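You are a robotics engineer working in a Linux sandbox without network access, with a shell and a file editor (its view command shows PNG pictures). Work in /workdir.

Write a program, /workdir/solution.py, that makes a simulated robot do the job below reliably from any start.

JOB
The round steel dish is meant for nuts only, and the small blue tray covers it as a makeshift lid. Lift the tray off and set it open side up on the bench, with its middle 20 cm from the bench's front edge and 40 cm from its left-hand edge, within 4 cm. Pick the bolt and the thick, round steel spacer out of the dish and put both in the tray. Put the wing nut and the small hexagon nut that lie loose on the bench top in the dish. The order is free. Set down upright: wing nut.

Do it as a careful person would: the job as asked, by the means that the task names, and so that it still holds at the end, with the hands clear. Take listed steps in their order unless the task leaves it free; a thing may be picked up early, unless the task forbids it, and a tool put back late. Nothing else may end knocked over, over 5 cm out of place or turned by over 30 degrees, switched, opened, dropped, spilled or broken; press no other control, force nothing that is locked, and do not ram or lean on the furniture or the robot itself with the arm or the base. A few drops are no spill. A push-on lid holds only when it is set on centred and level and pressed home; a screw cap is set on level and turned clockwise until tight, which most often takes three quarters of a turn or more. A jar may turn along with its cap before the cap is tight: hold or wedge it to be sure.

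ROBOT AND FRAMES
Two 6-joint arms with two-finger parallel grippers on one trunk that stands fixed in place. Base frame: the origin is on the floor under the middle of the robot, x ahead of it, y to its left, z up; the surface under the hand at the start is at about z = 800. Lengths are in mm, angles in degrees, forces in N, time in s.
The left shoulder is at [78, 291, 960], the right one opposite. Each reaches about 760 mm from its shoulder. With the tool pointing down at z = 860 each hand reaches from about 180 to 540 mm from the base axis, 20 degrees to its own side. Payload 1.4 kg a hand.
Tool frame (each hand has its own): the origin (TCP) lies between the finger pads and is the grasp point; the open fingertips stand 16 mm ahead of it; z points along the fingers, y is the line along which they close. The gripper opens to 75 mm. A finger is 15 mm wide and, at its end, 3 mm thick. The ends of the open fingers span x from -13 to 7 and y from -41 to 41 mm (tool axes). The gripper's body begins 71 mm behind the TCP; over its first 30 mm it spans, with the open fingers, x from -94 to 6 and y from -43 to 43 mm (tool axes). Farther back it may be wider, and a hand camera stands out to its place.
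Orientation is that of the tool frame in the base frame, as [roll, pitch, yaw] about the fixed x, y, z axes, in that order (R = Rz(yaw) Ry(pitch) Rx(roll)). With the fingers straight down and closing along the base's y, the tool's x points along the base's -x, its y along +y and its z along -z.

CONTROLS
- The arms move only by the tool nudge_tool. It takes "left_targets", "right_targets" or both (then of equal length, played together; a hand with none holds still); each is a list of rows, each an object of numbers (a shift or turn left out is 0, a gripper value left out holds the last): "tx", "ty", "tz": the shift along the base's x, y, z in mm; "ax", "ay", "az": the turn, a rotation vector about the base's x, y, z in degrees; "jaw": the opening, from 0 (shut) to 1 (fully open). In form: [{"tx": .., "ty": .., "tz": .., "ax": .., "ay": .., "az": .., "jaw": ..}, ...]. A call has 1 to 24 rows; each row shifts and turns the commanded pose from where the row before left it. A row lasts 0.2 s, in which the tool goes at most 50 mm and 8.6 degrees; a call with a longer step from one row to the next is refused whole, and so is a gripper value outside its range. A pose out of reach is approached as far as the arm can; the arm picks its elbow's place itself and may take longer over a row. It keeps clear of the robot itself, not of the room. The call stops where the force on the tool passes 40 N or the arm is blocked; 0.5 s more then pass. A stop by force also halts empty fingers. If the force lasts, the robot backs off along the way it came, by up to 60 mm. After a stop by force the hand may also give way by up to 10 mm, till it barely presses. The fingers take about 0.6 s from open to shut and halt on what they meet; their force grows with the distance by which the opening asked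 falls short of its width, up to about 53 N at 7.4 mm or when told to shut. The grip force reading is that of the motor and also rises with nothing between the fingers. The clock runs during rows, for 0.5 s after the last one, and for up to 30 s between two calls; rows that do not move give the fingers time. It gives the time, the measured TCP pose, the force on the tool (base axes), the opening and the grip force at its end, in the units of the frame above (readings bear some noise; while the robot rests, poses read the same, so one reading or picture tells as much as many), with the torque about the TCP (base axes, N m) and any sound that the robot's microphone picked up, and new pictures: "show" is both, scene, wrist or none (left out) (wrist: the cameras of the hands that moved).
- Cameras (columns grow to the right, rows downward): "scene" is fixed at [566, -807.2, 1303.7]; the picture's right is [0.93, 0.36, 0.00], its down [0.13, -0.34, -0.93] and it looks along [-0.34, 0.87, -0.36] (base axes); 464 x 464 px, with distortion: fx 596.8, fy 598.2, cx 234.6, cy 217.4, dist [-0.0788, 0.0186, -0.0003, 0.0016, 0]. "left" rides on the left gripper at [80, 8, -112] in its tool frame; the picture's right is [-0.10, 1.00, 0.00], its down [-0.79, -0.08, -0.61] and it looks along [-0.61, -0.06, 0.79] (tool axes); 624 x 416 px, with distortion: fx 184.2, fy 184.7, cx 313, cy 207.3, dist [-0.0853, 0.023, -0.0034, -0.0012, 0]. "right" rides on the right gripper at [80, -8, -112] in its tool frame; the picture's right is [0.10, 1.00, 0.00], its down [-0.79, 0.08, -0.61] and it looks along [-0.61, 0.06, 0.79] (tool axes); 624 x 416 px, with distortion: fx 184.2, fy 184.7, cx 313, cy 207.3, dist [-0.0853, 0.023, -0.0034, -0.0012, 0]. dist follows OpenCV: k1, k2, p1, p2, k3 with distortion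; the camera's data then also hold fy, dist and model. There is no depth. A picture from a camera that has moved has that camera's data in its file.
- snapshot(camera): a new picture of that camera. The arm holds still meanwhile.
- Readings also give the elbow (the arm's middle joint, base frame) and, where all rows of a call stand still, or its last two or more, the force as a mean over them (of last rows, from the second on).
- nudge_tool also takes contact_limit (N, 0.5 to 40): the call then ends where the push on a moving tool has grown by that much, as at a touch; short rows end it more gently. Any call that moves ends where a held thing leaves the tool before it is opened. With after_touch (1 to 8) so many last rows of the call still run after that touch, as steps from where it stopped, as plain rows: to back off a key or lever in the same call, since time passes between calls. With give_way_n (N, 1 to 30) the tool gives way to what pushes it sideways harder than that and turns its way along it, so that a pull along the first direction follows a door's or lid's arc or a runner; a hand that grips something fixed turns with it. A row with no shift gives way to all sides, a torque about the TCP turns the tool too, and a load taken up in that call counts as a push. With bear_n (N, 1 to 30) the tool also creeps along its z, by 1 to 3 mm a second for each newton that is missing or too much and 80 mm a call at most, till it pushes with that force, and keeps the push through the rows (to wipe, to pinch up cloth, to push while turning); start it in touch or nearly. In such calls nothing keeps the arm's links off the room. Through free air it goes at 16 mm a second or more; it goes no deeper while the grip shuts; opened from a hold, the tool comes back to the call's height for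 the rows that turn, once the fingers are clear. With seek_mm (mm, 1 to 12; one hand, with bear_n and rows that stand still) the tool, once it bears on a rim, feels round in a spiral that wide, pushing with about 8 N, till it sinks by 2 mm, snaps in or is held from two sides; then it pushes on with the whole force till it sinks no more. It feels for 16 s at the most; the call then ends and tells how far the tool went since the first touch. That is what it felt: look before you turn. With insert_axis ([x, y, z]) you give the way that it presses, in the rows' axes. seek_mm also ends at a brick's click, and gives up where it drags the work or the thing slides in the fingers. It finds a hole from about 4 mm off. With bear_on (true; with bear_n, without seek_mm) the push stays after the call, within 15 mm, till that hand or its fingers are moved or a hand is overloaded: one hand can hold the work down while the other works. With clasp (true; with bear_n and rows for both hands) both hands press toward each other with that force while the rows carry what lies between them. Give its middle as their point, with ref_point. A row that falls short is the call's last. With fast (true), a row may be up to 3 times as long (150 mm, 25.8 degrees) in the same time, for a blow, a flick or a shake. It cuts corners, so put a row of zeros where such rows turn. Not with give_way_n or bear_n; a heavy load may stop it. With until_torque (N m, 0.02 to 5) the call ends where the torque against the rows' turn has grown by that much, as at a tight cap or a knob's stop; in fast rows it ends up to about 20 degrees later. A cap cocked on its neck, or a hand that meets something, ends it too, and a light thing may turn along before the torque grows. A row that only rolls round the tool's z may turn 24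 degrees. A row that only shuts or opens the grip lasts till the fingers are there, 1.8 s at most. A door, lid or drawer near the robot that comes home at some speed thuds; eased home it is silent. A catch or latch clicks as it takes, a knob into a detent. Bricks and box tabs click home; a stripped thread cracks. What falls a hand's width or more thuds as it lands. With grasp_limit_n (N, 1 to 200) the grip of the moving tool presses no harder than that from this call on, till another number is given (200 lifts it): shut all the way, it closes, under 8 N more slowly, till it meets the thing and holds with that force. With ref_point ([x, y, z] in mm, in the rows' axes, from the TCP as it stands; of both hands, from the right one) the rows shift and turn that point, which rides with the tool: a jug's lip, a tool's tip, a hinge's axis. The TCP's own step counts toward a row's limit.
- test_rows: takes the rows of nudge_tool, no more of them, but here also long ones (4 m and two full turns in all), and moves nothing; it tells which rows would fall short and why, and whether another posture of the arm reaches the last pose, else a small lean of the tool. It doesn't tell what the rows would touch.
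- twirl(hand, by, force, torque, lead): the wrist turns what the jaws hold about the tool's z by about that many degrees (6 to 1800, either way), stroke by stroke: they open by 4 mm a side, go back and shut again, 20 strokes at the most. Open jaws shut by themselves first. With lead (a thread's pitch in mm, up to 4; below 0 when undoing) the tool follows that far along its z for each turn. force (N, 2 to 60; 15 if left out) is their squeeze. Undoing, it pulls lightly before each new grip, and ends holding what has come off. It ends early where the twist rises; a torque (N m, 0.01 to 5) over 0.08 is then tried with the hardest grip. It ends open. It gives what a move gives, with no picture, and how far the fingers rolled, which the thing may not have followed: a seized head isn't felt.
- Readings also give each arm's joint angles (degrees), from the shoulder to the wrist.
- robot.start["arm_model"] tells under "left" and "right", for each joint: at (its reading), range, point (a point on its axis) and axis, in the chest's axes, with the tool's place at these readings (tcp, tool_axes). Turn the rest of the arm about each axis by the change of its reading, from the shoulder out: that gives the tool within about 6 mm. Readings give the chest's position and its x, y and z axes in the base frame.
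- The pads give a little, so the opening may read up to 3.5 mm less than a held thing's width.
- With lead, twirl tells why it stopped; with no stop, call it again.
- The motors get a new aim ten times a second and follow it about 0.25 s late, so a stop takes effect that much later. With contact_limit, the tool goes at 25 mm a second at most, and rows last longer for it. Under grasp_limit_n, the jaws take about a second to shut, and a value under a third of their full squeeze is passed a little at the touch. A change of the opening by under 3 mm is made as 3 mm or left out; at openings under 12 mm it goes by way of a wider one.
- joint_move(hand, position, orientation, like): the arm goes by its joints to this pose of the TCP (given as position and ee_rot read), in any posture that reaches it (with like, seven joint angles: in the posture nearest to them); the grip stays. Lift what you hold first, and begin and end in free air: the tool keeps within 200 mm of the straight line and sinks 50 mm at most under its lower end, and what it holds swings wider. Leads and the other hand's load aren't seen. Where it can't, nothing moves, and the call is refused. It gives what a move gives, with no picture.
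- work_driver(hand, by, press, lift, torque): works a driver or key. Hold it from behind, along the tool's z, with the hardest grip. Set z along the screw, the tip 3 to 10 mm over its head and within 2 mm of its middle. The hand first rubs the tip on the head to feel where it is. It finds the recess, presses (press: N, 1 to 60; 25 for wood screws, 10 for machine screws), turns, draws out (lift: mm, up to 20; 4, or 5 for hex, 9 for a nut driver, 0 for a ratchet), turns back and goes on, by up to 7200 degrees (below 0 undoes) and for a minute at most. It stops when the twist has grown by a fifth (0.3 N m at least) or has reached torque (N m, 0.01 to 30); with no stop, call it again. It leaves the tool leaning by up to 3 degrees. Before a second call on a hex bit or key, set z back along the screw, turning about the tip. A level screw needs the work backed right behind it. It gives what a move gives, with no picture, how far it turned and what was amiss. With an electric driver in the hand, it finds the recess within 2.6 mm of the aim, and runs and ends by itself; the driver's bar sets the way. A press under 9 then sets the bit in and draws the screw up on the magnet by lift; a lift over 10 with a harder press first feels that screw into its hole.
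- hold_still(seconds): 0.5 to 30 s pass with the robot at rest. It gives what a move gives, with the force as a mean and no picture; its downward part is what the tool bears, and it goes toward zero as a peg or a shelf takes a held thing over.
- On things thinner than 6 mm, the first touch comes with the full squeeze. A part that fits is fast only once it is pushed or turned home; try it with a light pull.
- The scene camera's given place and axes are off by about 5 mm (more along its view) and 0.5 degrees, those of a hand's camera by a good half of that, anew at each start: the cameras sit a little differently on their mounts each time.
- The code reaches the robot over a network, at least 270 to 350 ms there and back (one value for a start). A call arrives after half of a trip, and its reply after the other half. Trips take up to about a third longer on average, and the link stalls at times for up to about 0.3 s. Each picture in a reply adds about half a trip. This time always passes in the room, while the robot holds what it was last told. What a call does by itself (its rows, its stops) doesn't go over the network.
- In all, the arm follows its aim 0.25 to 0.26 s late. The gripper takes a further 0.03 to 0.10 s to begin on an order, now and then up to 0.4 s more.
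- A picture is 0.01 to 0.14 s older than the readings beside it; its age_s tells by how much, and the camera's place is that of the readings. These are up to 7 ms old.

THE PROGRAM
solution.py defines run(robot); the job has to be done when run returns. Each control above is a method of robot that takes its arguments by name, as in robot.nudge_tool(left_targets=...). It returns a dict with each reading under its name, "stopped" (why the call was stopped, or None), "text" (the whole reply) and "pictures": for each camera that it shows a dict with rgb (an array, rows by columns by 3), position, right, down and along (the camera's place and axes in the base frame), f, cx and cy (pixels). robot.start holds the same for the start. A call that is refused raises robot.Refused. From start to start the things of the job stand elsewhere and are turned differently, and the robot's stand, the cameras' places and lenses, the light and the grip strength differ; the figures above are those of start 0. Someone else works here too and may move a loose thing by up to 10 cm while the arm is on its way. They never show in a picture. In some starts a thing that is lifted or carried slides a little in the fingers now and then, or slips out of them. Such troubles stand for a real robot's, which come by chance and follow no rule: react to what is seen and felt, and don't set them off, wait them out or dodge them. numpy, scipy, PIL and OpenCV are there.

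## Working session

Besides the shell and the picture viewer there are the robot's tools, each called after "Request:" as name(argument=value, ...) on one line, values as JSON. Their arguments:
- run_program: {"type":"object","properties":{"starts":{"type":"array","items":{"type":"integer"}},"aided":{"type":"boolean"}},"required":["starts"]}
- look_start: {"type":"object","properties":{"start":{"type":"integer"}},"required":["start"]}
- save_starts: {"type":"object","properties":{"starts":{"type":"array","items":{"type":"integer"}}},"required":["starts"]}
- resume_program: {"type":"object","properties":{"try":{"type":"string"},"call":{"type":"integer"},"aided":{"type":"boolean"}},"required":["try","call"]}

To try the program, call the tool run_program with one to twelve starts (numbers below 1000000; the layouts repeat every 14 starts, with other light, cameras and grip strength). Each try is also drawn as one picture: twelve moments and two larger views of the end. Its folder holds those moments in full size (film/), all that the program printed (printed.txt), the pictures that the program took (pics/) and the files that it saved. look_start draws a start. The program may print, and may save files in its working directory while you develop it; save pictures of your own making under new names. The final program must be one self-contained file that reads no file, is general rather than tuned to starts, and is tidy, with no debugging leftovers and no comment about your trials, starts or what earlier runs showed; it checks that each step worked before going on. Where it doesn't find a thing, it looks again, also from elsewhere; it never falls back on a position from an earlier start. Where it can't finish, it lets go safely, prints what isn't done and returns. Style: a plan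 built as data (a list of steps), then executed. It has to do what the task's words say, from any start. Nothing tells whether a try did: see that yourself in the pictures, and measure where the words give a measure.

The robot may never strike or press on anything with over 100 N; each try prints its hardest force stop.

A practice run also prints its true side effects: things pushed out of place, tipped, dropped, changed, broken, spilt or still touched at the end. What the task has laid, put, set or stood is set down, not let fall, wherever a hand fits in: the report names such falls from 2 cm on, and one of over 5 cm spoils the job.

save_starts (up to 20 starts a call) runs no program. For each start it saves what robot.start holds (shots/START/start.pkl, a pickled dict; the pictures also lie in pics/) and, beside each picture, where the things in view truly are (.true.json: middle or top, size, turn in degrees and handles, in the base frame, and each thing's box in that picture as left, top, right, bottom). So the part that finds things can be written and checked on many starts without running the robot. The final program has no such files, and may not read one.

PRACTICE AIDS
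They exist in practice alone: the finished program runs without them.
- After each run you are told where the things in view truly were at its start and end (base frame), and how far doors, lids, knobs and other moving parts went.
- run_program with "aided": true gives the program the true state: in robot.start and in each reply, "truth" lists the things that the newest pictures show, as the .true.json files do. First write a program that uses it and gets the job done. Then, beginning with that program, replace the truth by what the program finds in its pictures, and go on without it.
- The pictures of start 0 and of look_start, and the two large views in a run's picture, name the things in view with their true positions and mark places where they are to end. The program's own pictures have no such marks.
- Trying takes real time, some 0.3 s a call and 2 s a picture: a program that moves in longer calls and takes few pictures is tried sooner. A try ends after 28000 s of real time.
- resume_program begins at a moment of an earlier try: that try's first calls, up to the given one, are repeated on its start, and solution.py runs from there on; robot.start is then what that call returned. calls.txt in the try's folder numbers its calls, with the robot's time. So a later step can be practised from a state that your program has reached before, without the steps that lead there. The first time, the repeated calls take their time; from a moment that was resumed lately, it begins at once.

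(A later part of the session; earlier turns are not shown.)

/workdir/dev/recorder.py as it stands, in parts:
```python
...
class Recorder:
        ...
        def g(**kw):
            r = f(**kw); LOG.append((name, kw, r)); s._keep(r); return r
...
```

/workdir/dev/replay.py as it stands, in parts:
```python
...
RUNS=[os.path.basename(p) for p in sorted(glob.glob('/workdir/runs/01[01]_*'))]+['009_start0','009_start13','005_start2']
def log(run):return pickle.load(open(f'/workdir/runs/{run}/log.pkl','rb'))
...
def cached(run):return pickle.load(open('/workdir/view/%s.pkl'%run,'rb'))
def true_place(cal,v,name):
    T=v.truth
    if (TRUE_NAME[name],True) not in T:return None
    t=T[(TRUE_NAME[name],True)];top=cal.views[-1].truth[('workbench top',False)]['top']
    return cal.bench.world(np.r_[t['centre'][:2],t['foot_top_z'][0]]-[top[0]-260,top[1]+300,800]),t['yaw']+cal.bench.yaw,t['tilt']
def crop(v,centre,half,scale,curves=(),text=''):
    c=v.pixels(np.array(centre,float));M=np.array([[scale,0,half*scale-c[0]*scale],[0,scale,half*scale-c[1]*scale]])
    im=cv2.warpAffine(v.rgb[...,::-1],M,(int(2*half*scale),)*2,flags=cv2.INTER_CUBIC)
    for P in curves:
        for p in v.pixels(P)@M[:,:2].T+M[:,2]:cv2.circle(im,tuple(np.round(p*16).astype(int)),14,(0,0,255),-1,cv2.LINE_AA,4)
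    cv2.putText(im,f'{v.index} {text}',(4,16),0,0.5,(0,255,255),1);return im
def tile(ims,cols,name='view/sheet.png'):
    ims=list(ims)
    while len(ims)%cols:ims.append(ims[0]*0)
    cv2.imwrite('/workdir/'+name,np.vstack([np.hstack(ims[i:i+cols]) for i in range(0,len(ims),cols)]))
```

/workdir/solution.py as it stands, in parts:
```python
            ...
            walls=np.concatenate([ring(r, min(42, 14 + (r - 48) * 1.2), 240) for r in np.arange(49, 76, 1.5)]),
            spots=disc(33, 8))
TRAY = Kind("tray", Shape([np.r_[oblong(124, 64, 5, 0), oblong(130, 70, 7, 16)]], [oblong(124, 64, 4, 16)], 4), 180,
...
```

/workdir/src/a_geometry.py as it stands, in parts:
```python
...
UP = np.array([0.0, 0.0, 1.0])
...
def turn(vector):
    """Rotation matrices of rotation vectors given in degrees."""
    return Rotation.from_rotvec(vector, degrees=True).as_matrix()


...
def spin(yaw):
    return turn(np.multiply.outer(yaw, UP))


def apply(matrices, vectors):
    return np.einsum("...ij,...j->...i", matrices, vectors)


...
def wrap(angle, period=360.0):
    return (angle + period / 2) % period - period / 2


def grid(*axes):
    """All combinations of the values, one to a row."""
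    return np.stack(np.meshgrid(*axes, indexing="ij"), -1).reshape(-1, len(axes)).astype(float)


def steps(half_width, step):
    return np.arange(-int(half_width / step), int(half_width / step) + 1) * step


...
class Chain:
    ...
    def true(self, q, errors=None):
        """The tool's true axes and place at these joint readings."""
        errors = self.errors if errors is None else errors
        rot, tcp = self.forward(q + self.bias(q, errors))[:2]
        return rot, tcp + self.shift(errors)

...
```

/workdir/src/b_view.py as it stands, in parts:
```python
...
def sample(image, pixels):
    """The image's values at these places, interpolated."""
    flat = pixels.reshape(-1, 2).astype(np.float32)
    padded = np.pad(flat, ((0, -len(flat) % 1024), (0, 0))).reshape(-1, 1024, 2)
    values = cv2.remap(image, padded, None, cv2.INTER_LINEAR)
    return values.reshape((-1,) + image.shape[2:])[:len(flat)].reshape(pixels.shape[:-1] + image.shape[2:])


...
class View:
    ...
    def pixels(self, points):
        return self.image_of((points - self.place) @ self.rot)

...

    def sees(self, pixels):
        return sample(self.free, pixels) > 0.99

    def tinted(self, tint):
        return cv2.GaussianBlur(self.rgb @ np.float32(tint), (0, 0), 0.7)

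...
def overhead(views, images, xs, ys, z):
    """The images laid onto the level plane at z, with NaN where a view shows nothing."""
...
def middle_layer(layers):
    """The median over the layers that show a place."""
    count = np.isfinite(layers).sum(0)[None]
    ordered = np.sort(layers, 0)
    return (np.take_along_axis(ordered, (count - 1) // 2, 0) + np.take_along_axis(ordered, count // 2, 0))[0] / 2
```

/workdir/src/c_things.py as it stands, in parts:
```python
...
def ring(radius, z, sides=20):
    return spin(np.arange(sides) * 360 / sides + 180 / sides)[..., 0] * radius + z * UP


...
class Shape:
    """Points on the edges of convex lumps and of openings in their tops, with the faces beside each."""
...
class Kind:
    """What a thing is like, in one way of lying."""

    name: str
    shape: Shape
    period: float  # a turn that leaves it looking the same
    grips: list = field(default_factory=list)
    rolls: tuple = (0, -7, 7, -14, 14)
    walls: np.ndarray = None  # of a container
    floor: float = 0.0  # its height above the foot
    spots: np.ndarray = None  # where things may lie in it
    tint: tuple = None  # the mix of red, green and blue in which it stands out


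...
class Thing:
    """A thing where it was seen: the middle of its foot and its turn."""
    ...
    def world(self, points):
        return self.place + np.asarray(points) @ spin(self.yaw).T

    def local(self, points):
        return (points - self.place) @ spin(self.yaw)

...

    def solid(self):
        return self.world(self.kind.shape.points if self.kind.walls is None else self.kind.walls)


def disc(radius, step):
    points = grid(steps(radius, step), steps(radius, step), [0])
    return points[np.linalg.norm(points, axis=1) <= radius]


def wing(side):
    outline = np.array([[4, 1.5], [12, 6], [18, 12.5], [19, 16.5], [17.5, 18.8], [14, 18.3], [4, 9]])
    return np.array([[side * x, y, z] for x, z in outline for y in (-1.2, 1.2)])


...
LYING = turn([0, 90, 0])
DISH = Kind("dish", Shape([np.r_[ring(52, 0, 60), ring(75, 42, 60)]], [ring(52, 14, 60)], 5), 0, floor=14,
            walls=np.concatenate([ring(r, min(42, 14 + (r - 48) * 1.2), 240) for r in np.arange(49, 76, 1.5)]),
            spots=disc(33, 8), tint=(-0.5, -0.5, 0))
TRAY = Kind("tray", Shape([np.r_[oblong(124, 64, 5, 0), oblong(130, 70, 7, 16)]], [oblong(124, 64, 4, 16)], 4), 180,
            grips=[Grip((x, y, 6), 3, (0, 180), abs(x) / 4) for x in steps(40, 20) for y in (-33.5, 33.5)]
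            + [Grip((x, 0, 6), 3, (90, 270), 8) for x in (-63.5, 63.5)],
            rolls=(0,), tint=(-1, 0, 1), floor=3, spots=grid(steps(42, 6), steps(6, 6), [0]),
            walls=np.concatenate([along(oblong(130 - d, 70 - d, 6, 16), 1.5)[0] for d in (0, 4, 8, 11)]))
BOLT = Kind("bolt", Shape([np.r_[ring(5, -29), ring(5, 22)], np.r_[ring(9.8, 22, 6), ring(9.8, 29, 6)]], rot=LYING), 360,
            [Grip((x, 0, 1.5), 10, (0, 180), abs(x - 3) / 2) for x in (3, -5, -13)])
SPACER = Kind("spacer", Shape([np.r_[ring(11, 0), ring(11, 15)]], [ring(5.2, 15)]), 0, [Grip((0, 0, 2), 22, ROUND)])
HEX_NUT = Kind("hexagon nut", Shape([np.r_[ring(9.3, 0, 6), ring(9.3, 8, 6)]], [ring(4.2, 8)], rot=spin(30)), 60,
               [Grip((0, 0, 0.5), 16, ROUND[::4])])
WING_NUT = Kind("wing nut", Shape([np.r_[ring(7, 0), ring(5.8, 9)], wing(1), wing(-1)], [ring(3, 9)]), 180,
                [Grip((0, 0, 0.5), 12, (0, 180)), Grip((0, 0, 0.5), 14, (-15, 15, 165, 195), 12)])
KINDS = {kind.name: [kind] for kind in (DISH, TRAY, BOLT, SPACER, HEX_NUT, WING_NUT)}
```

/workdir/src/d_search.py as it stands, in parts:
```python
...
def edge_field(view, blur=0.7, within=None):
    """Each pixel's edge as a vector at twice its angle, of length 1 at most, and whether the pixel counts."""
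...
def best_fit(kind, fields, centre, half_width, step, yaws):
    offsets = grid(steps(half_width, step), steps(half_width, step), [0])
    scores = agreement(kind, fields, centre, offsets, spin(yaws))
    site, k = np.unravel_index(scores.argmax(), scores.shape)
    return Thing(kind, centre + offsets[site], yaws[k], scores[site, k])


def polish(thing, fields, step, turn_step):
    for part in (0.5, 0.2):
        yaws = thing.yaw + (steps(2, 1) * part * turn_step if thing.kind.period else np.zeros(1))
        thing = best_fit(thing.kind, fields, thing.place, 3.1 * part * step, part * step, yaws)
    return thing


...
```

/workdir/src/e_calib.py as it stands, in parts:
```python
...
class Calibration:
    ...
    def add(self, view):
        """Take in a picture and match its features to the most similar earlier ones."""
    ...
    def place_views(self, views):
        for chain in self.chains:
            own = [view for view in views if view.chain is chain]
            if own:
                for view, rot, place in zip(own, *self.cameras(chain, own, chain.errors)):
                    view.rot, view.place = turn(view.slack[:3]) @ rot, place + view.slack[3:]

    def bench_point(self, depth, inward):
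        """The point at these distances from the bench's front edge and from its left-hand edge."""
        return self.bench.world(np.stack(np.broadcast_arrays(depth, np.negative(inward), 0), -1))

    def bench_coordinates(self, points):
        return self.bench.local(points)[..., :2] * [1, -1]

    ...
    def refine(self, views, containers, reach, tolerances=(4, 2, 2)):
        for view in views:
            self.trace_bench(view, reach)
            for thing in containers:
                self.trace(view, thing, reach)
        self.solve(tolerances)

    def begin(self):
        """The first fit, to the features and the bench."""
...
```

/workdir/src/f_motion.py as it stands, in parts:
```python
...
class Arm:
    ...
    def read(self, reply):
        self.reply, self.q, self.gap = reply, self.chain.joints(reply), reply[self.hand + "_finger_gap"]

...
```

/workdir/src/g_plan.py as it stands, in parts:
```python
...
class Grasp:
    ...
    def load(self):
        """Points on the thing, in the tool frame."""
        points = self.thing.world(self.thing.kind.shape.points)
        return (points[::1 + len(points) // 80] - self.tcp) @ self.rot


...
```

```bash
cd /workdir/dev && for f in replay.py prep.py allrep.py z5.py trace.py t_res.py; do echo "## $f"; cat $f; done; ls ../view | head -80; ls ../runs
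```

```text
## replay.py
import sys,pickle,time,os,glob
def lib(*files):
    src=''.join(open('/workdir/src/'+f).read() for f in files);exec(compile(src,'lib','exec'),globals())
lib(*sorted(f for f in os.listdir('/workdir/src') if f.endswith('.py')))
np.set_printoptions(linewidth=200,suppress=True,precision=2);cv2.setNumThreads(1)
TRUE_NAME={'tray':'fuse tray','dish':'steel parts dish','bolt':'bolt','spacer':'steel spacer','hexagon nut':'nut','wing nut':'wing nut'}
RUNS=[os.path.basename(p) for p in sorted(glob.glob('/workdir/runs/01[01]_*'))]+['009_start0','009_start13','005_start2']
def log(run):return pickle.load(open(f'/workdir/runs/{run}/log.pkl','rb'))
def views_of(L):
    st=L[0][2];ch={h:Chain(st,h) for h in HANDS};last=st;out=[];T={}
    for i,(n,k,r) in enumerate(L):
        if n=='note':continue
        for t in r.get('truth',[]):T[(t['name'],'centre' in t)]=t
        if 'left_position' in r:last=r
        if n=='snapshot':
            v=View({**last,'pictures':r['pictures']},ch[k['camera']]);v.truth=dict(T);v.index=i;v.held=v.gap<22 and last[k['camera']+'_gripper_force']>20;out.append(v)
    return ch,out
def cached(run):return pickle.load(open('/workdir/view/%s.pkl'%run,'rb'))
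def true_place(cal,v,name):
    T=v.truth
    if (TRUE_NAME[name],True) not in T:return None
    t=T[(TRUE_NAME[name],True)];top=cal.views[-1].truth[('workbench top',False)]['top']
    return cal.bench.world(np.r_[t['centre'][:2],t['foot_top_z'][0]]-[top[0]-260,top[1]+300,800]),t['yaw']+cal.bench.yaw,t['tilt']
def crop(v,centre,half,scale,curves=(),text=''):
    c=v.pixels(np.array(centre,float));M=np.array([[scale,0,half*scale-c[0]*scale],[0,scale,half*scale-c[1]*scale]])
    im=cv2.warpAffine(v.rgb[...,::-1],M,(int(2*half*scale),)*2,flags=cv2.INTER_CUBIC)
    for P in curves:
        for p in v.pixels(P)@M[:,:2].T+M[:,2]:cv2.circle(im,tuple(np.round(p*16).astype(int)),14,(0,0,255),-1,cv2.LINE_AA,4)
    cv2.putText(im,f'{v.index} {text}',(4,16),0,0.5,(0,255,255),1);return im
def tile(ims,cols,name='view/sheet.png'):
    ims=list(ims)
    while len(ims)%cols:ims.append(ims[0]*0)
    cv2.imwrite('/workdir/'+name,np.vstack([np.hstack(ims[i:i+cols]) for i in range(0,len(ims),cols)]))
## prep.py
# cache views and links of each run
from replay import *
from multiprocessing import Pool
def one(run):
    L=log(run);ch,V=views_of(L);cal=Calibration(list(ch.values()))
    for v in V[:45]:cal.add(v)
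    T=[]
    for i,(n,k,r) in enumerate(L):
        if n=='note' and r[0]=='down' and r[1]==-5:
            n,k,rr=L[i-1];h='left' if 'left_targets' in k else 'right'
            if r[2][2]>-3.2 and r[2][2]<3:T.append((i,ch[h],ch[h].joints(rr),rr[h+'_finger_gap'],rr[h+'_contact_force'][2]))
    cal.sift=None;cal.features=None;cal.touches=T
    pickle.dump(cal,open('/workdir/view/%s.raw'%run,'wb'))
if __name__=='__main__':
    with Pool(2) as p:p.map(one,sys.argv[1:] or RUNS)
## allrep.py
# calibration with containers started from the truth; pickles the result
from replay import *
import replay
from multiprocessing import Pool
def tipz(t):
    rot,tcp=t[1].true(t[2]);z=lowest(rot,tcp,hand_points(t[3]));return z-(800 if z<807 else 814)
def one(run):
    cal=pickle.load(open('/workdir/view/%s.raw'%run,'rb'));V,links=cal.views,cal.links
    def upto(n):cal.views=V[:n];cal.links=[l for l in links if l[1] in cal.views];cal.place_views(V)
    def place(v,name):
        cal.views,keep=V,cal.views;r=true_place(cal,v,name);cal.views=keep;return r
    upto(12);cal.begin();T=cal.touches;z0=[tipz(t) for t in T]
    things={}
    for name,kind in (('dish',DISH),('tray',TRAY)):
        p,yaw,_=place(V[11],name)
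        if PAR[name]:things[name]=Thing(kind,p,yaw)
    cal.refine(V[:12],things.values(),10,(20,10,5,5));cal.refine(V[:12],things.values(),5);cal.refine(V[:12],things.values(),3)
    z1=[tipz(t) for t in T];prev=V[11];z2=[]
    for j,v in enumerate(V[12:],12):
        if not PAR.get('save') and (not T or v.index>T[-1][0]):break
        upto(j+1)
        for name,t in things.items():
            a,b=(w.truth[(TRUE_NAME[name],True)] for w in (v,prev))
            if np.abs(np.subtract(a['centre'],b['centre'])).max()>1:
                p,yaw,_=place(v,name);things[name]=Thing(t.kind,p,yaw)
        prev=v;use=[t for n,t in things.items() if place(v,n)[2]<2 and not(n=='tray' and v.held and v.gap<4)]
        cal.refine([v],use,6,(5,4));cal.refine([v],use,3,(3,2))
        z2+=[tipz(t) for t in T if v.index<t[0]<(V[j+1].index if j+1<len(V) else 1e9)]
    if PAR.get('save'):cal.things=things;pickle.dump(cal,open('/workdir/view/%s.pkl'%run,'wb'))
    return run,z0,z1,z2,[c.errors for c in cal.chains],np.array([v.slack for v in cal.views])
if __name__=='__main__':
    for spec in sys.argv[1:]:
        base=dict(PAR);PAR.update(eval('dict(%s)'%spec))
        if 'code' in PAR:exec(PAR['code'],replay.__dict__)
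        with Pool(2) as p:R=p.map(one,RUNS if PAR.get('save') else RUNS[:14],1)
        if PAR.get('v'):
            for r in R:print(r[0],np.round(r[1],1),np.round(r[2],1),np.round(r[3],1))
            E=np.array([r[4] for r in R]).reshape(-1,15);print(E.mean(0));print(E.std(0))
        Z=[np.concatenate([r[k] for r in R]) for k in(1,2,3)]
        print(spec,' | '.join('%.1f±%.1f [%.1f %.1f]'%(z.mean(),z.std(),z.min(),z.max()) for z in Z),np.concatenate([r[5] for r in R]).std(0),flush=True)
        PAR.clear();PAR.update(base)
## z5.py
# close-ups with the fitted shape: z5.py name maxdist runs...
from replay import *
name=sys.argv[1];kind=KINDS[name][0];ims=[];rng=np.random.default_rng(int(os.environ.get('SEED',0)))
for run in sys.argv[3:] or RUNS[:11]:
    cal=cached(run);c=[]
    for v in cal.views:
        tp=true_place(cal,v,name)
        if tp is None or tp[2]>1 or min(abs(tp[0][2]-z) for z in(800,803,814))>1.1:continue
        p,yaw,_=tp
        if np.linalg.norm(v.place-p)<float(sys.argv[2]) and v.sees(v.pixels(p+ring(14,5,8))).all():c.append((v,p,yaw))
    if not c:continue
    v,p,yaw=c[rng.integers(len(c))];F={v:edge_field(v)}
    t=polish(best_fit(kind,F,p,5,1,np.array([yaw,yaw+180])),F,1,5)
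    s=kind.shape;P=t.world(s.points[s.shown(t.local(v.place))[1]]);h=26 if name!='bolt' else 44
    ims+=[crop(v,t.place+7*UP,h,150/h,[],f'{t.score:.2f} {(t.place-p)[:2].round(1)}'),crop(v,t.place+7*UP,h,150/h,[P],run[4:])]
tile(ims[:12],6,'view/s_%s.png'%name[:3])
## trace.py
import sys,pickle,numpy as np
np.set_printoptions(linewidth=200,suppress=True,precision=1)
L=pickle.load(open(f'/workdir/runs/{sys.argv[1]}/log.pkl','rb'));a,b=int(sys.argv[2]),int(sys.argv[3]);last={}
for i,(n,k,r) in enumerate(L):
    ch=''
    if n!='note':
        for t in r.get('truth',[]) or []:
            if 'centre' in t and t['name'] in('fuse tray','steel parts dish','bolt','steel spacer','wing nut','nut'):
                x=(*map(int,t['centre']),int(t['yaw']),t['tilt'])
                if last.get(t['name'],x)!=x:ch+=f" <{t['name'].split()[-1]} {x}>"
                last[t['name']]=x
    if not a<=i<b:continue
    if n=='note':print(i,'note',*r);continue
    if n=='snapshot':print(i,'snap',k['camera'],ch);continue
    if n=='start':continue
    h='left' if 'left_targets' in k else 'right';rows=k.get(h+'_targets',[{}])
    print(i,h[0],len(rows),'j',rows[0].get('jaw') and round(rows[0]['jaw']*75),np.array(r[h+'_position']),np.array(r[h+'_ee_rot']).round(),'Fz',r[h+'_contact_force'][2],'gap',r[h+'_finger_gap'],r[h+'_gripper_force'],(r['stopped'] or '')[:70],ch)
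## t_res.py
from replay import *
rows=[]
for run in RUNS:
    cal=cached(run)
    for (v,t),S in cal.sightings.items():
        if t.kind is None:continue
        P=t.world(S.points);tan=S.tangents@spin(t.yaw).T;n=unit(np.cross(P-v.place,tan));d=np.linalg.norm(P-v.place,axis=1)
        r=((S.rays@v.rot.T)*n).sum(1)*d
        rows.append(np.c_[S.points,r,d,n[:,2],np.full(len(r),t.place[2])])
R=np.concatenate(rows);x,y,z,r,d,nz,sup=R.T;x,y=abs(x),abs(y)
for nm,m in (('long',x<52),('short',y<22),('corner',(x>60)&(y>30))):
    for zn,mz in (('top',z>15),('bottom',z<1)):
        print(nm,zn,[ '%.2f'%np.median(r[m&mz&md]) for md in (d<160,(d>160)&(d<230),d>230,abs(nz)<.3,(abs(nz)>.3)&(abs(nz)<.6),abs(nz)>.6,sup>830,sup<830)],(m&mz).sum())
ims=[]
for run,idx in (('011_start21',None),('010_start18',None)):
    cal=cached(run);c=[(v,t) for (v,t) in cal.sightings if t.kind and np.linalg.norm(v.place-t.place)<230 and v.sees(v.pixels(t.place+8*UP))]
    for v,t in c[::max(1,len(c)//3)][:3]:ims.append(crop(v,t.place+8*UP,75,4,[t.world(cal.sightings[v,t].points)]))
tile(ims,3)
003_start0_left.png
003_start0_right.png
003_start2_left.png
003_start2_right.png
003_start7_left.png
003_start7_right.png
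005_start2.pkl
005_start2.raw
009_start0.pkl
009_start0.raw
009_start13.pkl
009_start13.raw
010_start14.pkl
010_start14.raw
010_start15.pkl
010_start15.raw
010_start17.pkl
010_start17.raw
010_start18.pkl
010_start18.raw
010_start19.pkl
010_start19.raw
010_start20.pkl
010_start20.raw
011_start16.pkl
011_start16.raw
011_start21.pkl
011_start21.raw
011_start22.pkl
011_start22.raw
011_start23.pkl
011_start23.raw
011_start24.pkl
011_start24.raw
011_start25.pkl
011_start25.raw
011_start26.pkl
011_start26.raw
011_start27.pkl
011_start27.raw
a.png
held.pkl
m0.png
m12.png
m16.png
m4.png
m8.png
s_bol.png
s_hex.png
s_spa.png
sheet.png
002_start2
003_start0
003_start2
003_start7
004_start2
005_start2
006_start2
007_start2
008_start2
009_start0
009_start13
010_start14
010_start15
010_start17
010_start18
010_start19
010_start20
011_start16
011_start21
011_start22
011_start23
011_start24
011_start25
011_start26
011_start27
```

```bash
cd /workdir/dev && cat > dims.py <<'EOF'
# tune a shape's dimensions on close-ups
from replay import *
def wingp(side,x1,z1,x2,z2,x3,z3,x4,z4,x5,z5,za,zb,th):
    outline = np.array([[4, za], [x1,z1],[x2,z2],[x3,z3],[x4,z4],[x5,z5],[4, zb]])
    return np.array([[side * x, y, z] for x, z in outline for y in (-th, th)])
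M={'bolt':(lambda r,R,h,L,roll:Shape([np.r_[ring(r, -L), ring(r, L-h)], np.r_[ring(R, L-h, 6), ring(R, L, 6)]@spin(roll)], rot=LYING),[4.3,9,6,28,0],[.4,.5,.7,1,15]),
 'spacer':(lambda R,h,r:Shape([np.r_[ring(R, 0), ring(R, h)]], [ring(r, h)]),[11,15,5.2],[.3,.5,.3]),
 'hexagon nut':(lambda R,h,r:Shape([np.r_[ring(R, 0, 6), ring(R, h, 6)]], [ring(r, h)], rot=spin(30)),[9.3,8,4.2],[.3,.5,.3]),
 'wing nut':(lambda R,R2,h,r,*w:Shape([np.r_[ring(R, 0), ring(R2, h)], wingp(1,*w), wingp(-1,*w)], [ring(r, h)]),[7,5.8,9,3.5,12,6,18,12.5,19,16.5,17.5,18.8,14,18.3,1.5,9,1.2],[.4,.4,.6,.3]+[.8]*12+[.3])}
name=sys.argv[1];f,x,dx=M[name];x=np.array(x,float);dx=np.array(dx,float);rng=np.random.default_rng(0);C=[]
for run in RUNS[:14]:
    cal=cached(run);c=[]
    for v in cal.views:
        tp=true_place(cal,v,name)
        if tp is None or tp[2]>1 or min(abs(tp[0][2]-z) for z in(800,803,814))>1.1:continue
        p,yaw,_=tp
        if np.linalg.norm(v.place-p)<215 and v.sees(v.pixels(p+ring(16,5,8))).all() and not (v.held and name in('bolt','spacer')):c.append((v,p,yaw))
    for k in rng.permutation(len(c))[:2]:
        v,p,yaw=c[k];C.append([{v:edge_field(v)},p,yaw])
print(len(C))
def kind(x):return Kind(name,f(*x),KINDS[name][0].period)
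k=kind(x);T=[polish(best_fit(k,F,p,5,1,np.array([yaw,yaw+180])),F,1,5) for F,p,yaw in C]
def score(x,keep=False):
    k=kind(x);N=[polish(Thing(k,t.place,t.yaw),c[0],0.5,3) for t,c in zip(T,C)]
    if keep:T[:]=N
    return np.mean([t.score for t in N])
best=score(x,True);print(best)
for it in range(5):
    for i in range(len(x)):
        for s in(1,-1):
            y=x.copy();y[i]+=s*dx[i];sc=score(y)
            if sc>best+2e-4:best,x=sc,y;break
    best=score(x,True);print(it,round(best,3),x,flush=True)
    if it>=2:dx/=2
E=np.array([(t.place-c[1])@spin(t.yaw) for t,c in zip(T,C)]);print(E.mean(0),E.std(0))
EOF
export OMP_NUM_THREADS=1 OPENBLAS_NUM_THREADS=1
(python3 dims.py bolt; python3 dims.py spacer; python3 dims.py 'hexagon nut') > /tmp/a.txt 2>&1 & python3 dims.py 'wing nut' > /tmp/b.txt 2>&1; wait; cat /tmp/a.txt /tmp/b.txt; python3 - <<'EOF'
import json,glob
for f in sorted(glob.glob('/workdir/shots/*/pics/*left*.true.json'))[:1]:
    for t in json.load(open(f)) if isinstance(json.load(open(f)),list) else json.load(open(f)).get('things'):print(t)
EOF
```

```text
28
0.46954694
0 0.505 [ 3.9  9.5  6.  28.   0. ]
1 0.51 [ 3.5  9.5  6.  28.   0. ]
2 0.51 [ 3.5  9.5  6.  28.   0. ]
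3 0.514 [ 3.7   9.75  6.   28.    0.  ]
4 0.515 [ 3.7   9.75  6.17 28.    3.75]
[-0.09 -1.38  0.  ] [1.26 1.89 0.  ]
28
0.70490795
0 0.715 [11.  15.5  5.5]
1 0.715 [11.  15.5  5.5]
2 0.715 [11.  15.5  5.5]
3 0.717 [11.15 15.25  5.5 ]
4 0.719 [11.15 15.12  5.58]
[0.49 1.03 0.  ] [2.18 2.15 0.  ]
26
0.5548389
0 0.605 [9.6 8.5 4.2]
1 0.631 [9.9 8.  4.2]
2 0.634 [9.9 7.5 4.2]
3 0.64 [10.05  7.25  4.2 ]
4 0.64 [10.05  7.12  4.2 ]
[-0.01  0.06  0.  ] [1.78 1.18 0.  ]
26
0.49567604
0 0.544 [ 7.4  6.2  9.6  3.5 11.2  6.8 17.2 13.3 18.2 16.5 17.5 18.8 14.  18.3  2.3  9.   1.2]
1 0.553 [ 7.8  6.2  9.6  3.5 10.4  6.8 17.2 13.3 18.2 16.5 17.5 18.8 14.  18.3  2.3  9.   1.2]
2 0.553 [ 7.8  6.2  9.6  3.5 10.4  6.8 17.2 13.3 18.2 16.5 17.5 18.8 14.  18.3  2.3  9.   1.2]
3 0.559 [ 7.8   6.2   9.6   3.65 10.8   6.8  17.2  13.3  18.2  16.5  17.5  18.8  13.6  18.3   2.3   9.    1.35]
4 0.56 [ 7.8   6.2   9.6   3.65 10.8   7.   17.2  13.5  18.   16.7  17.5  18.8  13.6  18.3   2.3   9.    1.35]
[0.41 0.04 0.  ] [0.84 1.18 0.  ]
{'name': 'fuse tray', 'centre': [353.0, 70.0, 850.0], 'size': [130.0, 70.0, 16.0], 'yaw': -90.0, 'tilt': 0, 'foot_top_z': [842.0, 858.0], 'box': [223, 151, 304, 194]}
{'name': 'workbench top', 'top': [450.0, 10.0, 800.0], 'size': [540.0, 440.0], 'yaw': -90.0}
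{'name': 'fuse tray', 'top': [353.0, 70.0, 845.0], 'size': [120.0, 60.0], 'yaw': -90.0}
{'name': 'steel spacer', 'centre': [353.0, 40.0, 821.0], 'size': [22.0, 21.0, 15.0], 'yaw': -90.0, 'tilt': 0, 'foot_top_z': [814.0, 829.0]}
{'name': 'wing nut', 'centre': [227.0, 158.0, 810.0], 'size': [38.0, 12.0, 19.0], 'yaw': 104.0, 'tilt': 0, 'foot_top_z': [800.0, 819.0], 'box': [299, 78, 324, 90]}
{'name': 'nut dish', 'top': [353.0, 70.0, 814.0], 'size': [94.0, 94.0], 'yaw': -90.0}
{'name': 'nut', 'centre': [403.0, 175.0, 804.0], 'size': [19.0, 16.0, 8.0], 'yaw': 29.0, 'tilt': 0, 'foot_top_z': [800.0, 808.0], 'box': [321, 178, 330, 187]}
{'name': 'steel parts dish', 'centre': [353.0, 70.0, 821.0], 'size': [150.0, 146.0, 42.0], 'yaw': -90.0, 'tilt': 0, 'foot_top_z': [800.0, 842.0], 'box': [224, 127, 308, 205]}
{'name': 'insulating tape', 'centre': [453.0, 240.0, 809.0], 'size': [62.0, 62.0, 19.0], 'yaw': -90.0, 'tilt': 0, 'foot_top_z': [800.0, 819.0], 'box': [341, 187, 363, 215]}
{'name': 'flat screwdriver', 'centre': [518.0, 60.0, 815.0], 'size': [214.0, 34.0, 31.0], 'yaw': -94.0, 'tilt': 0, 'foot_top_z': [800.0, 831.0], 'handles': [[522.0, 120.0, 815.0]], 'box': [272, 221, 323, 236]}
{'name': 'cross screwdriver', 'centre': [573.0, 50.0, 815.0], 'size': [204.0, 34.0, 31.0], 'yaw': -82.0, 'tilt': 0, 'foot_top_z': [800.0, 831.0], 'handles': [[565.0, 106.0, 815.0]], 'box': [272, 233, 318, 247]}
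{'name': 'sponge', 'centre': [500.0, -300.0, 816.0], 'corners': [[549.0, -278.0, 803.0], [461.0, -263.0, 803.0], [451.0, -322.0, 817.0], [539.0, -337.0, 829.0]], 'top_z': 832.0}
```

```bash
cd /workdir/dev && python3 - <<'EOF'
import re
p='/workdir/src/c_things.py';s=open(p).read()
s=s.replace("np.r_[ring(5, -29), ring(5, 22)], np.r_[ring(9.8, 22, 6), ring(9.8, 29, 6)]","np.r_[ring(4, -28), ring(4, 22)], np.r_[ring(9.7, 22, 6), ring(9.7, 28, 6)]")
s=s.replace("[ring(5.2, 15)]","[ring(5.5, 15)]")
s=s.replace("np.r_[ring(9.3, 0, 6), ring(9.3, 8, 6)]], [ring(4.2, 8)]","np.r_[ring(9.8, 0, 6), ring(9.8, 7.5, 6)]], [ring(4.2, 7.5)]")
s=s.replace("np.r_[ring(7, 0), ring(5.8, 9)], wing(1), wing(-1)], [ring(3, 9)]","np.r_[ring(7.6, 0), ring(6.2, 9.5)], wing(1), wing(-1)], [ring(3.6, 9.5)]")
s=s.replace("[[4, 1.5], [12, 6], [18, 12.5], [19, 16.5], [17.5, 18.8], [14, 18.3], [4, 9]]","[[4, 2.3], [11, 7], [17.2, 13.4], [18.2, 16.6], [17.5, 18.8], [13.7, 18.3], [4, 9]]").replace("(-1.2, 1.2)","(-1.3, 1.3)")
open(p,'w').write(s)
EOF
export OMP_NUM_THREADS=1 OPENBLAS_NUM_THREADS=1
sed -i 's/cal=cached(run);c=\[\]/cal=cached(run);c=[]/' z5.py; python3 z5.py bolt 200 && echo ok; python3 - <<'EOF'
import pickle
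L=pickle.load(open('/workdir/runs/010_start14/log.pkl','rb'))
seen=set()
for n,k,r in L:
    if n=='note':continue
    for t in r.get('truth',[]) or []:
        if t['name']=='bolt':
            s=str({k:v for k,v in t.items() if k!='box'})
            if s not in seen:seen.add(s);print(s)
EOF
```

```text
ok
{'name': 'bolt', 'centre': [354.0, 90.0, 823.0], 'size': [58.0, 20.0, 17.0], 'yaw': -90.0, 'tilt': 0, 'foot_top_z': [814.0, 831.0]}
{'name': 'bolt', 'centre': [349.0, 90.0, 823.0], 'size': [58.0, 20.0, 17.0], 'yaw': -91.0, 'tilt': 1, 'foot_top_z': [814.0, 832.0]}
{'name': 'bolt', 'centre': [349.0, 88.0, 838.0], 'size': [58.0, 20.0, 17.0], 'yaw': -91.0, 'tilt': 1, 'foot_top_z': [828.0, 847.0]}
{'name': 'bolt', 'centre': [404.0, -75.0, 860.0], 'size': [58.0, 20.0, 17.0], 'yaw': -111.0, 'tilt': 1, 'foot_top_z': [851.0, 869.0]}
{'name': 'bolt', 'centre': [404.0, -76.0, 859.0], 'size': [58.0, 20.0, 17.0], 'yaw': -111.0, 'tilt': 1, 'foot_top_z': [850.0, 869.0]}
{'name': 'bolt', 'centre': [404.0, -76.0, 835.0], 'size': [58.0, 20.0, 17.0], 'yaw': -111.0, 'tilt': 2, 'foot_top_z': [826.0, 845.0]}
{'name': 'bolt', 'centre': [402.0, -78.0, 829.0], 'size': [58.0, 20.0, 17.0], 'yaw': -111.0, 'tilt': 1, 'foot_top_z': [820.0, 838.0]}
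{'name': 'bolt', 'centre': [406.0, -75.0, 832.0], 'size': [58.0, 20.0, 17.0], 'yaw': -111.0, 'tilt': 2, 'foot_top_z': [823.0, 841.0]}
{'name': 'bolt', 'centre': [405.0, -76.0, 834.0], 'size': [58.0, 20.0, 17.0], 'yaw': -111.0, 'tilt': 2, 'foot_top_z': [824.0, 843.0]}
{'name': 'bolt', 'centre': [405.0, -75.0, 813.0], 'size': [58.0, 20.0, 17.0], 'yaw': -111.0, 'tilt': 2, 'foot_top_z': [804.0, 822.0]}
{'name': 'bolt', 'centre': [404.0, -75.0, 813.0], 'size': [58.0, 20.0, 17.0], 'yaw': -111.0, 'tilt': 0, 'foot_top_z': [804.0, 821.0]}
{'name': 'bolt', 'centre': [401.0, -72.0, 813.0], 'size': [58.0, 20.0, 17.0], 'yaw': -110.0, 'tilt': 0, 'foot_top_z': [804.0, 821.0]}
```

View /workdir/view/s_bol.png

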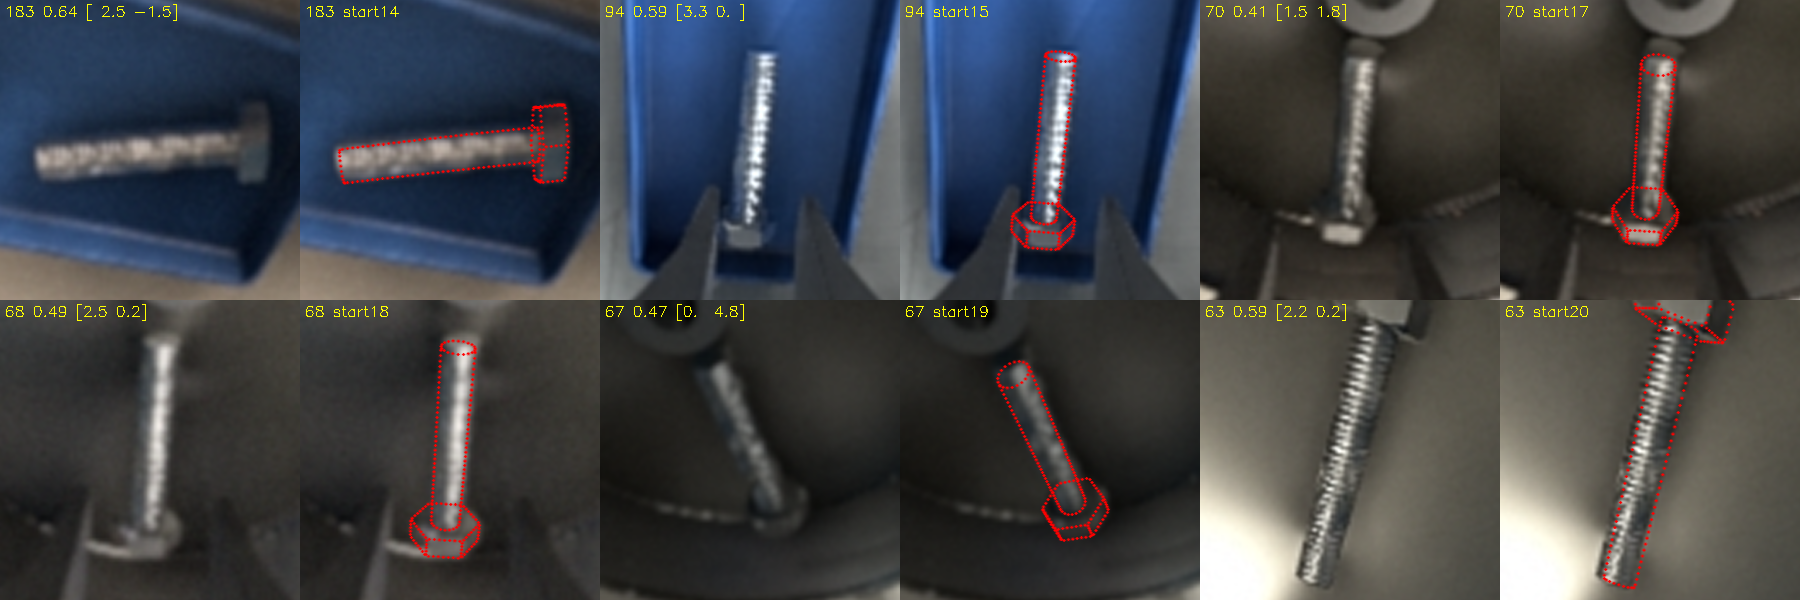

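```bash
cd /workdir && cat > src/d_search.py <<'EOF'
# ---------------------------------------------------------------- finding things


def edge_field(view, blur=0.7):
    """Each pixel's edge as a vector at twice its angle, scaled by the contrast around it, and a 1."""
    image = cv2.GaussianBlur(view.rgb.astype(np.float32), (0, 0), blur)
    dx, dy = (cv2.Scharr(image, -1, *order) / 32 for order in ((1, 0), (0, 1)))
    energy = (dx * dx + dy * dy).mean(2)
    scale = PAR['own'] * energy + (1 - PAR['own']) * cv2.GaussianBlur(energy, (0, 0), PAR['wide'] * blur) + PAR['k'] * np.median(energy) + PAR['c']
    return np.dstack([(dy * dy - dx * dx).mean(2) / scale, -2 * (dx * dy).mean(2) / scale, np.ones_like(scale)])


def agreement(kind, fields, centre, offsets, rots):
    """How well the pictures' edges agree with the shape, for each offset from the centre and each turn."""
    shape, matched, seen = kind.shape, 0.0, 0.0
    for view, edges in fields.items():
        turns, shown = np.nonzero(shape.shown((view.place - centre) @ rots)[1])
        points = centre + apply(rots[turns], shape.points[shown])
        pixels = view.pixels(points)
        moves = view.pixels(points + np.eye(3)[:, None]) - pixels
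        ways = np.einsum("kc,ckp->kp", apply(rots[turns], shape.pieces[shown]), moves) @ [1, 1j]
        lengths = np.abs(ways) + 1e-6
        doubled = ways ** 2 / lengths
        values = sample(edges, np.float32(pixels) + np.tensordot(np.float32(offsets), np.float32(moves), 1))
        by_turn = np.eye(len(rots), dtype=np.float32)[turns]
        matched = matched + (values[..., 0] * np.float32(doubled.real) + values[..., 1] * np.float32(doubled.imag)) @ by_turn
        seen = seen + (values[..., 2] * np.float32(lengths)) @ by_turn
    return matched / (seen + PAR['len'] * kind.size / 22)


def best_fit(kind, fields, centre, half_width, step, yaws):
    offsets = grid(steps(half_width, step), steps(half_width, step), [0])
    scores = agreement(kind, fields, centre, offsets, spin(yaws))
    site, k = np.unravel_index(scores.argmax(), scores.shape)
    return Thing(kind, centre + offsets[site], yaws[k], scores[site, k])


def polish(thing, fields, step, turn_step):
    for part in (0.5, 0.2):
        yaws = thing.yaw + (steps(2, 1) * part * turn_step if thing.kind.period else np.zeros(1))
        thing = best_fit(thing.kind, fields, thing.place, 3.1 * part * step, part * step, yaws)
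    return thing


def blobs(kind, views, near, radius, z):
    """Places at height z where something of about this kind's size stands out, the plainest first."""
    cell = max(2.0, kind.size / 25)
    xs, ys = (near[k] + steps(radius + kind.size, cell) for k in (0, 1))
    images = [view.tinted(kind.tint) / np.percentile(view.grey, 90) for view in views]
    layers = overhead(views, images, xs, ys, z + kind.shape.height / 2).astype(np.float32)
    for layer in layers:
        known, values = np.isfinite(layer).astype(np.float32), np.nan_to_num(layer)
        near_by, around = (cv2.GaussianBlur(values, (0, 0), width) / (cv2.GaussianBlur(known, (0, 0), width) + 1e-6)
                           for width in kind.size / cell * np.array([0.2, 0.5]))
        layer += near_by - around - values
    contrast = cv2.GaussianBlur(np.nan_to_num(middle_layer(layers)), (0, 0), 1.5)
    rows, columns = np.nonzero((contrast == ndimage.maximum_filter(contrast, 5)) & (contrast > 0.005))
    sites = np.c_[xs[rows], ys[columns], np.full(len(rows), z)][np.argsort(-contrast[rows, columns])]
    return sites[np.linalg.norm(sites - near, axis=1) < radius + kind.size / 2]


class Search:
    """Looks for one kind of thing on one support: the bench, a container's floor or the dish's rim."""

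    def __init__(self, kind, views, inside=None, beside=()):
        self.kind, self.inside = kind, inside
        self.blur = 0.7 if kind.walls is None else 1.8
        self.step = 1.5 if kind.walls is None else 4.0
        self.turn_step = np.degrees(3 * self.step / kind.size)
        self.yaws = np.linspace(0, kind.period, max(1, round(kind.period / self.turn_step)), endpoint=False)
        self.masks = {view: view.free.copy() for view in views}
        for view, mask in self.masks.items():
            if inside:
                mask *= view.covered(inside.rim())
            for container in beside:
                mask *= 1 - view.covered(container.world(container.kind.shape.points))
        self.cache = {}

    def fields(self, site):
        """The edges in the nearest pictures that show the site."""
        points = site + ring(self.kind.size / 3, self.kind.shape.height / 2, 8)
        views = [view for view, mask in self.masks.items() if sample(mask, view.pixels(points)).mean() > 0.45]
        views = sorted(views, key=lambda view: np.linalg.norm(view.place - site))[:4]
        for view in views:
            if view not in self.cache:
                self.cache[view] = edge_field(view, self.blur) * self.masks[view][..., None]
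        return {view: self.cache[view] for view in views}

    def at(self, sites, half_width):
        """The best fits about these sites."""
        rough = [best_fit(self.kind, fields, site, half_width, self.step, self.yaws)
                 for site, fields in zip(sites, map(self.fields, sites)) if fields]
        rough = [(thing, self.fields(thing.place)) for thing in sorted(rough, key=lambda thing: -thing.score)[:6]]
        return [polish(thing, fields, self.step, self.turn_step) for thing, fields in rough if fields]


PAR = dict(own=0.3, wide=2.5, k=2.0, c=0.5, len=40, bevel=1, bswell=0.2, dish=0, tray=0.4, few=10)
EOF
python3 - <<'EOF'
p='/workdir/src/c_things.py';s=open(p).read()
s=s.replace('''    tint: tuple = None  # the mix of red, green and blue in which it stands out
''','''    tint: tuple = (-0.4, -0.4, -0.2)  # the mix of red, green and blue in which it stands out

    @property
    def size(self):
        return np.ptp(self.shape.points, axis=0).max()
''')
s=s.replace('''    def solid(self):''','''    def rim(self):
        points = self.kind.shape.points
        return self.world(points[points[:, 2] > self.kind.shape.height - 0.5])

    def solid(self):''')
s=s.replace("spots=disc(33, 8), tint=(-0.5, -0.5, 0))","spots=disc(33, 8))")
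open(p,'w').write(s)
p='/workdir/src/b_view.py';s=open(p).read()
s=s.replace('''    def sees(self, pixels):''','''    def covered(self, points):
        """1 where a convex thing with these corners shows."""
        return cv2.fillConvexPoly(np.zeros_like(self.grey), cv2.convexHull(self.pixels(points).round().astype(np.int32)), 1)

    def sees(self, pixels):''')
open(p,'w').write(s)
EOF
cd dev && cat > t_surv.py <<'EOF'
# survey search on the logs
from replay import *
from multiprocessing import Pool
def one(run):
    cal=pickle.load(open('/workdir/view/%s.raw'%run,'rb'));V,links=cal.views,cal.links
    cal.views=V[:12];cal.links=[l for l in links if l[1] in cal.views];cal.place_views(V);cal.begin();W=cal.views
    mid=cal.bench_point(235,300);out=run[4:]
    def tp(name):
        cal.views=V;r=true_place(cal,V[11],name);cal.views=W;return r
    def ok(S):
        d,i=cal.bench_coordinates(S).T;return S[(d>-5)&(d<470)&(i>-5)&(i<700)]
    def report(name,sites,found,t0):
        p,yaw,_=tp(name);k=KINDS[name][0];d=np.linalg.norm((sites-p)[:,:2],axis=1);found=sorted(found,key=lambda t:-t.score)
        good=[t for t in found if np.linalg.norm(t.place-p)<k.size/5+3];bad=[t for t in found if np.linalg.norm(t.place-p)>k.size/2]
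        return ' | %s #%d d%.0f '%(name[:3],d.argmin(),d.min())+('%.2f e%.1f y%.0f'%(good[0].score,np.linalg.norm(good[0].place-p),wrap(good[0].yaw-yaw,k.period) if k.period else 0) if good else 'MISS')+' f%.2f'%(bad[0].score if bad else 0)+' %.1fs'%(time.time()-t0),found[0]
    t0=time.time();S=ok(blobs(TRAY,W,mid,450,842))[:4];F=Search(TRAY,W).at(S,24);F+=Search(TRAY,W).at(ok(blobs(TRAY,W,mid,450,800))[:4],24)
    r,tray=report('tray',S,F,t0);out+=r
    cal.refine(W,[tray],10,(20,10,5,5));cal.refine(W,[tray],5);cal.refine(W,[tray],3)
    t0=time.time();S=ok(blobs(DISH,W,mid,450,800))[:4];r,dish=report('dish',S,Search(DISH,W,beside=[tray]).at(S,24),t0);out+=r
    for name in('hexagon nut','wing nut'):
        k=KINDS[name][0];t0=time.time();S=ok(blobs(k,W,mid,450,800))[:60];out+=report(name,S,Search(k,W,beside=[tray,dish]).at(S,7.6),t0)[0]
    return out
if __name__=='__main__':
    with Pool(2) as p:
        for r in p.imap(one,RUNS):print(r,flush=True)
EOF
export OMP_NUM_THREADS=1 OPENBLAS_NUM_THREADS=1; time python3 t_surv.py
```

```text
start14 | tra #0 d14 0.87 e2.7 y0 f0.48 2.7s | dis #2 d22 0.65 e3.3 y0 f0.41 0.5s | hex #0 d3 0.55 e1.0 y-6 f0.46 1.4s | win #26 d3 0.48 e1.0 y-1 f0.41 3.5s
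start15 | tra #0 d20 0.89 e2.3 y-0 f0.51 2.1s | dis #2 d19 0.78 e2.1 y0 f0.39 0.5s | hex #0 d3 0.68 e0.6 y-1 f0.38 1.3s | win #3 d4 0.47 e0.7 y-4 f0.38 3.5s
start17 | tra #0 d16 0.95 e2.5 y0 f0.54 1.8s | dis #2 d24 0.78 e4.9 y0 f0.39 0.4s | hex #0 d2 0.65 e0.2 y1 f0.42 1.2s | win #1 d3 0.55 e0.5 y-1 f0.32 3.4s
start18 | tra #0 d13 0.83 e0.6 y0 f0.51 2.3s | dis #2 d21 0.49 e4.9 y0 f0.39 0.5s | hex #0 d0 0.66 e0.9 y3 f0.48 1.3s | win #17 d3 0.56 e0.5 y-1 f0.42 3.7s
start19 | tra #0 d14 0.91 e1.3 y0 f0.46 2.2s | dis #0 d25 0.64 e4.5 y0 f0.42 0.5s | hex #0 d3 0.70 e0.9 y3 f0.43 1.2s | win #3 d5 0.52 e1.1 y0 f0.42 3.5s
start20 | tra #0 d8 0.82 e10.4 y0 f0.52 2.4s | dis #1 d28 0.60 e1.5 y0 f0.40 0.5s | hex #0 d2 0.62 e1.7 y-7 f0.32 1.3s | win #14 d4 0.42 e0.3 y3 f0.40 3.3s
start16 | tra #0 d19 0.92 e1.2 y-0 f0.47 2.0s | dis #1 d22 0.86 e1.7 y0 f0.45 0.4s | hex #0 d3 0.65 e1.3 y-9 f0.42 1.1s | win #2 d5 0.52 e1.2 y0 f0.41 3.0s
start21 | tra #0 d14 0.93 e2.9 y0 f0.56 1.9s | dis #2 d27 0.83 e4.2 y0 f0.40 0.4s | hex #0 d3 0.66 e0.7 y0 f0.36 1.2s | win #5 d4 0.47 e0.7 y-0 f0.38 2.8s
start22 | tra #0 d11 0.98 e2.9 y-0 f0.42 1.7s | dis #0 d23 0.88 e2.6 y0 f0.42 0.4s | hex #0 d1 0.68 e0.9 y-2 f0.40 1.0s | win #3 d5 0.48 e1.2 y-1 f0.36 3.1s
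start23 | tra #0 d18 0.90 e0.9 y0 f0.53 1.8s | dis #1 d22 0.79 e3.0 y0 f0.39 0.4s | hex #0 d2 0.63 e1.3 y4 f0.36 1.2s | win #4 d2 0.50 e0.6 y-0 f0.39 3.0s
start24 | tra #0 d20 0.97 e1.3 y-1 f0.50 1.8s | dis #2 d13 0.87 e3.5 y0 f0.42 0.4s | hex #0 d2 0.69 e0.3 y-1 f0.44 1.2s | win #2 d4 0.53 e0.1 y0 f0.39 2.8s
start25 | tra #0 d15 0.93 e2.1 y0 f0.51 1.8s | dis #0 d28 0.69 e2.7 y0 f0.39 0.3s | hex #0 d2 0.70 e0.5 y3 f0.38 1.1s | win #3 d4 0.56 e0.7 y-2 f0.38 2.9s
start26 | tra #0 d22 0.85 e2.7 y0 f0.34 2.2s | dis #0 d25 0.63 e6.3 y0 f0.34 0.4s | hex #0 d2 0.71 e1.3 y-2 f0.36 1.1s | win #1 d6 0.43 e0.7 y1 f0.41 3.2s
start27 | tra #0 d11 0.93 e4.4 y0 f0.48 2.0s | dis #0 d23 0.79 e5.4 y0 f0.42 0.4s | hex #0 d3 0.64 e1.0 y7 f0.38 1.1s | win #3 d8 0.48 e2.0 y0 f0.34 3.0s
start0 | tra #0 d25 0.89 e4.8 y-0 f0.47 2.2s | dis #2 d26 0.74 e0.8 y0 f0.40 0.5s | hex #0 d3 0.62 e0.9 y-3 f0.39 1.2s | win #21 d0 0.48 e0.5 y-0 f0.39 3.4s
start13 | tra #0 d14 0.93 e0.9 y0 f0.50 1.9s | dis #1 d27 0.85 e2.9 y0 f0.35 0.4s | hex #0 d3 0.72 e0.9 y-2 f0.40 1.0s | win #4 d6 0.41 e1.5 y0 f0.36 3.3s
start2 | tra #0 d9 0.84 e2.5 y1 f0.52 2.0s | dis #2 d31 0.85 e2.5 y0 f0.48 0.5s | hex #0 d1 0.61 e0.6 y1 f0.44 1.2s | win #2 d2 0.52 e0.3 y-0 f0.42 3.0s
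real	1m14.551s
user	2m11.400s
sys	0m5.184s
```

```bash
cd /workdir/dev && cat > z6.py <<'EOF'
from replay import *
ims=[]
name=sys.argv[1];k=KINDS[name][0]
for run in sys.argv[2:]:
    cal=cached(run);W=cal.views[:12];mid=cal.bench_point(235,300)
    def ok(S):
        d,i=cal.bench_coordinates(S).T;return S[(d>-5)&(d<470)&(i>-5)&(i<700)]
    con=[Thing(KINDS[n][0],*true_place(cal,W[11],n)[:2]) for n in('tray','dish')]
    s=Search(k,W,beside=con);F=sorted(s.at(ok(blobs(k,W,mid,450,800))[:60],7.6),key=lambda t:-t.score)
    p=true_place(cal,W[11],name)[0];G=[]
    for t in F:
        if all(np.linalg.norm(t.place-g.place)>15 for g in G):G.append(t)
    for t in (G+G+G)[:3]:
        v=list(s.fields(t.place))[0];P=t.world(k.shape.points[k.shape.shown(t.local(v.place))[1]]);h=30
        ims+=[crop(v,t.place+7*UP,h,120/h,[],f'{t.score:.2f} d{np.linalg.norm(t.place-p):.0f} n{len(s.fields(t.place))}'),crop(v,t.place+7*UP,h,120/h,[P],run[4:])]
tile(ims,6)
EOF
export OMP_NUM_THREADS=1 OPENBLAS_NUM_THREADS=1; python3 z6.py 'wing nut' 010_start14 010_start20 011_start26 009_start13 && echo ok
```

```text
ok
```

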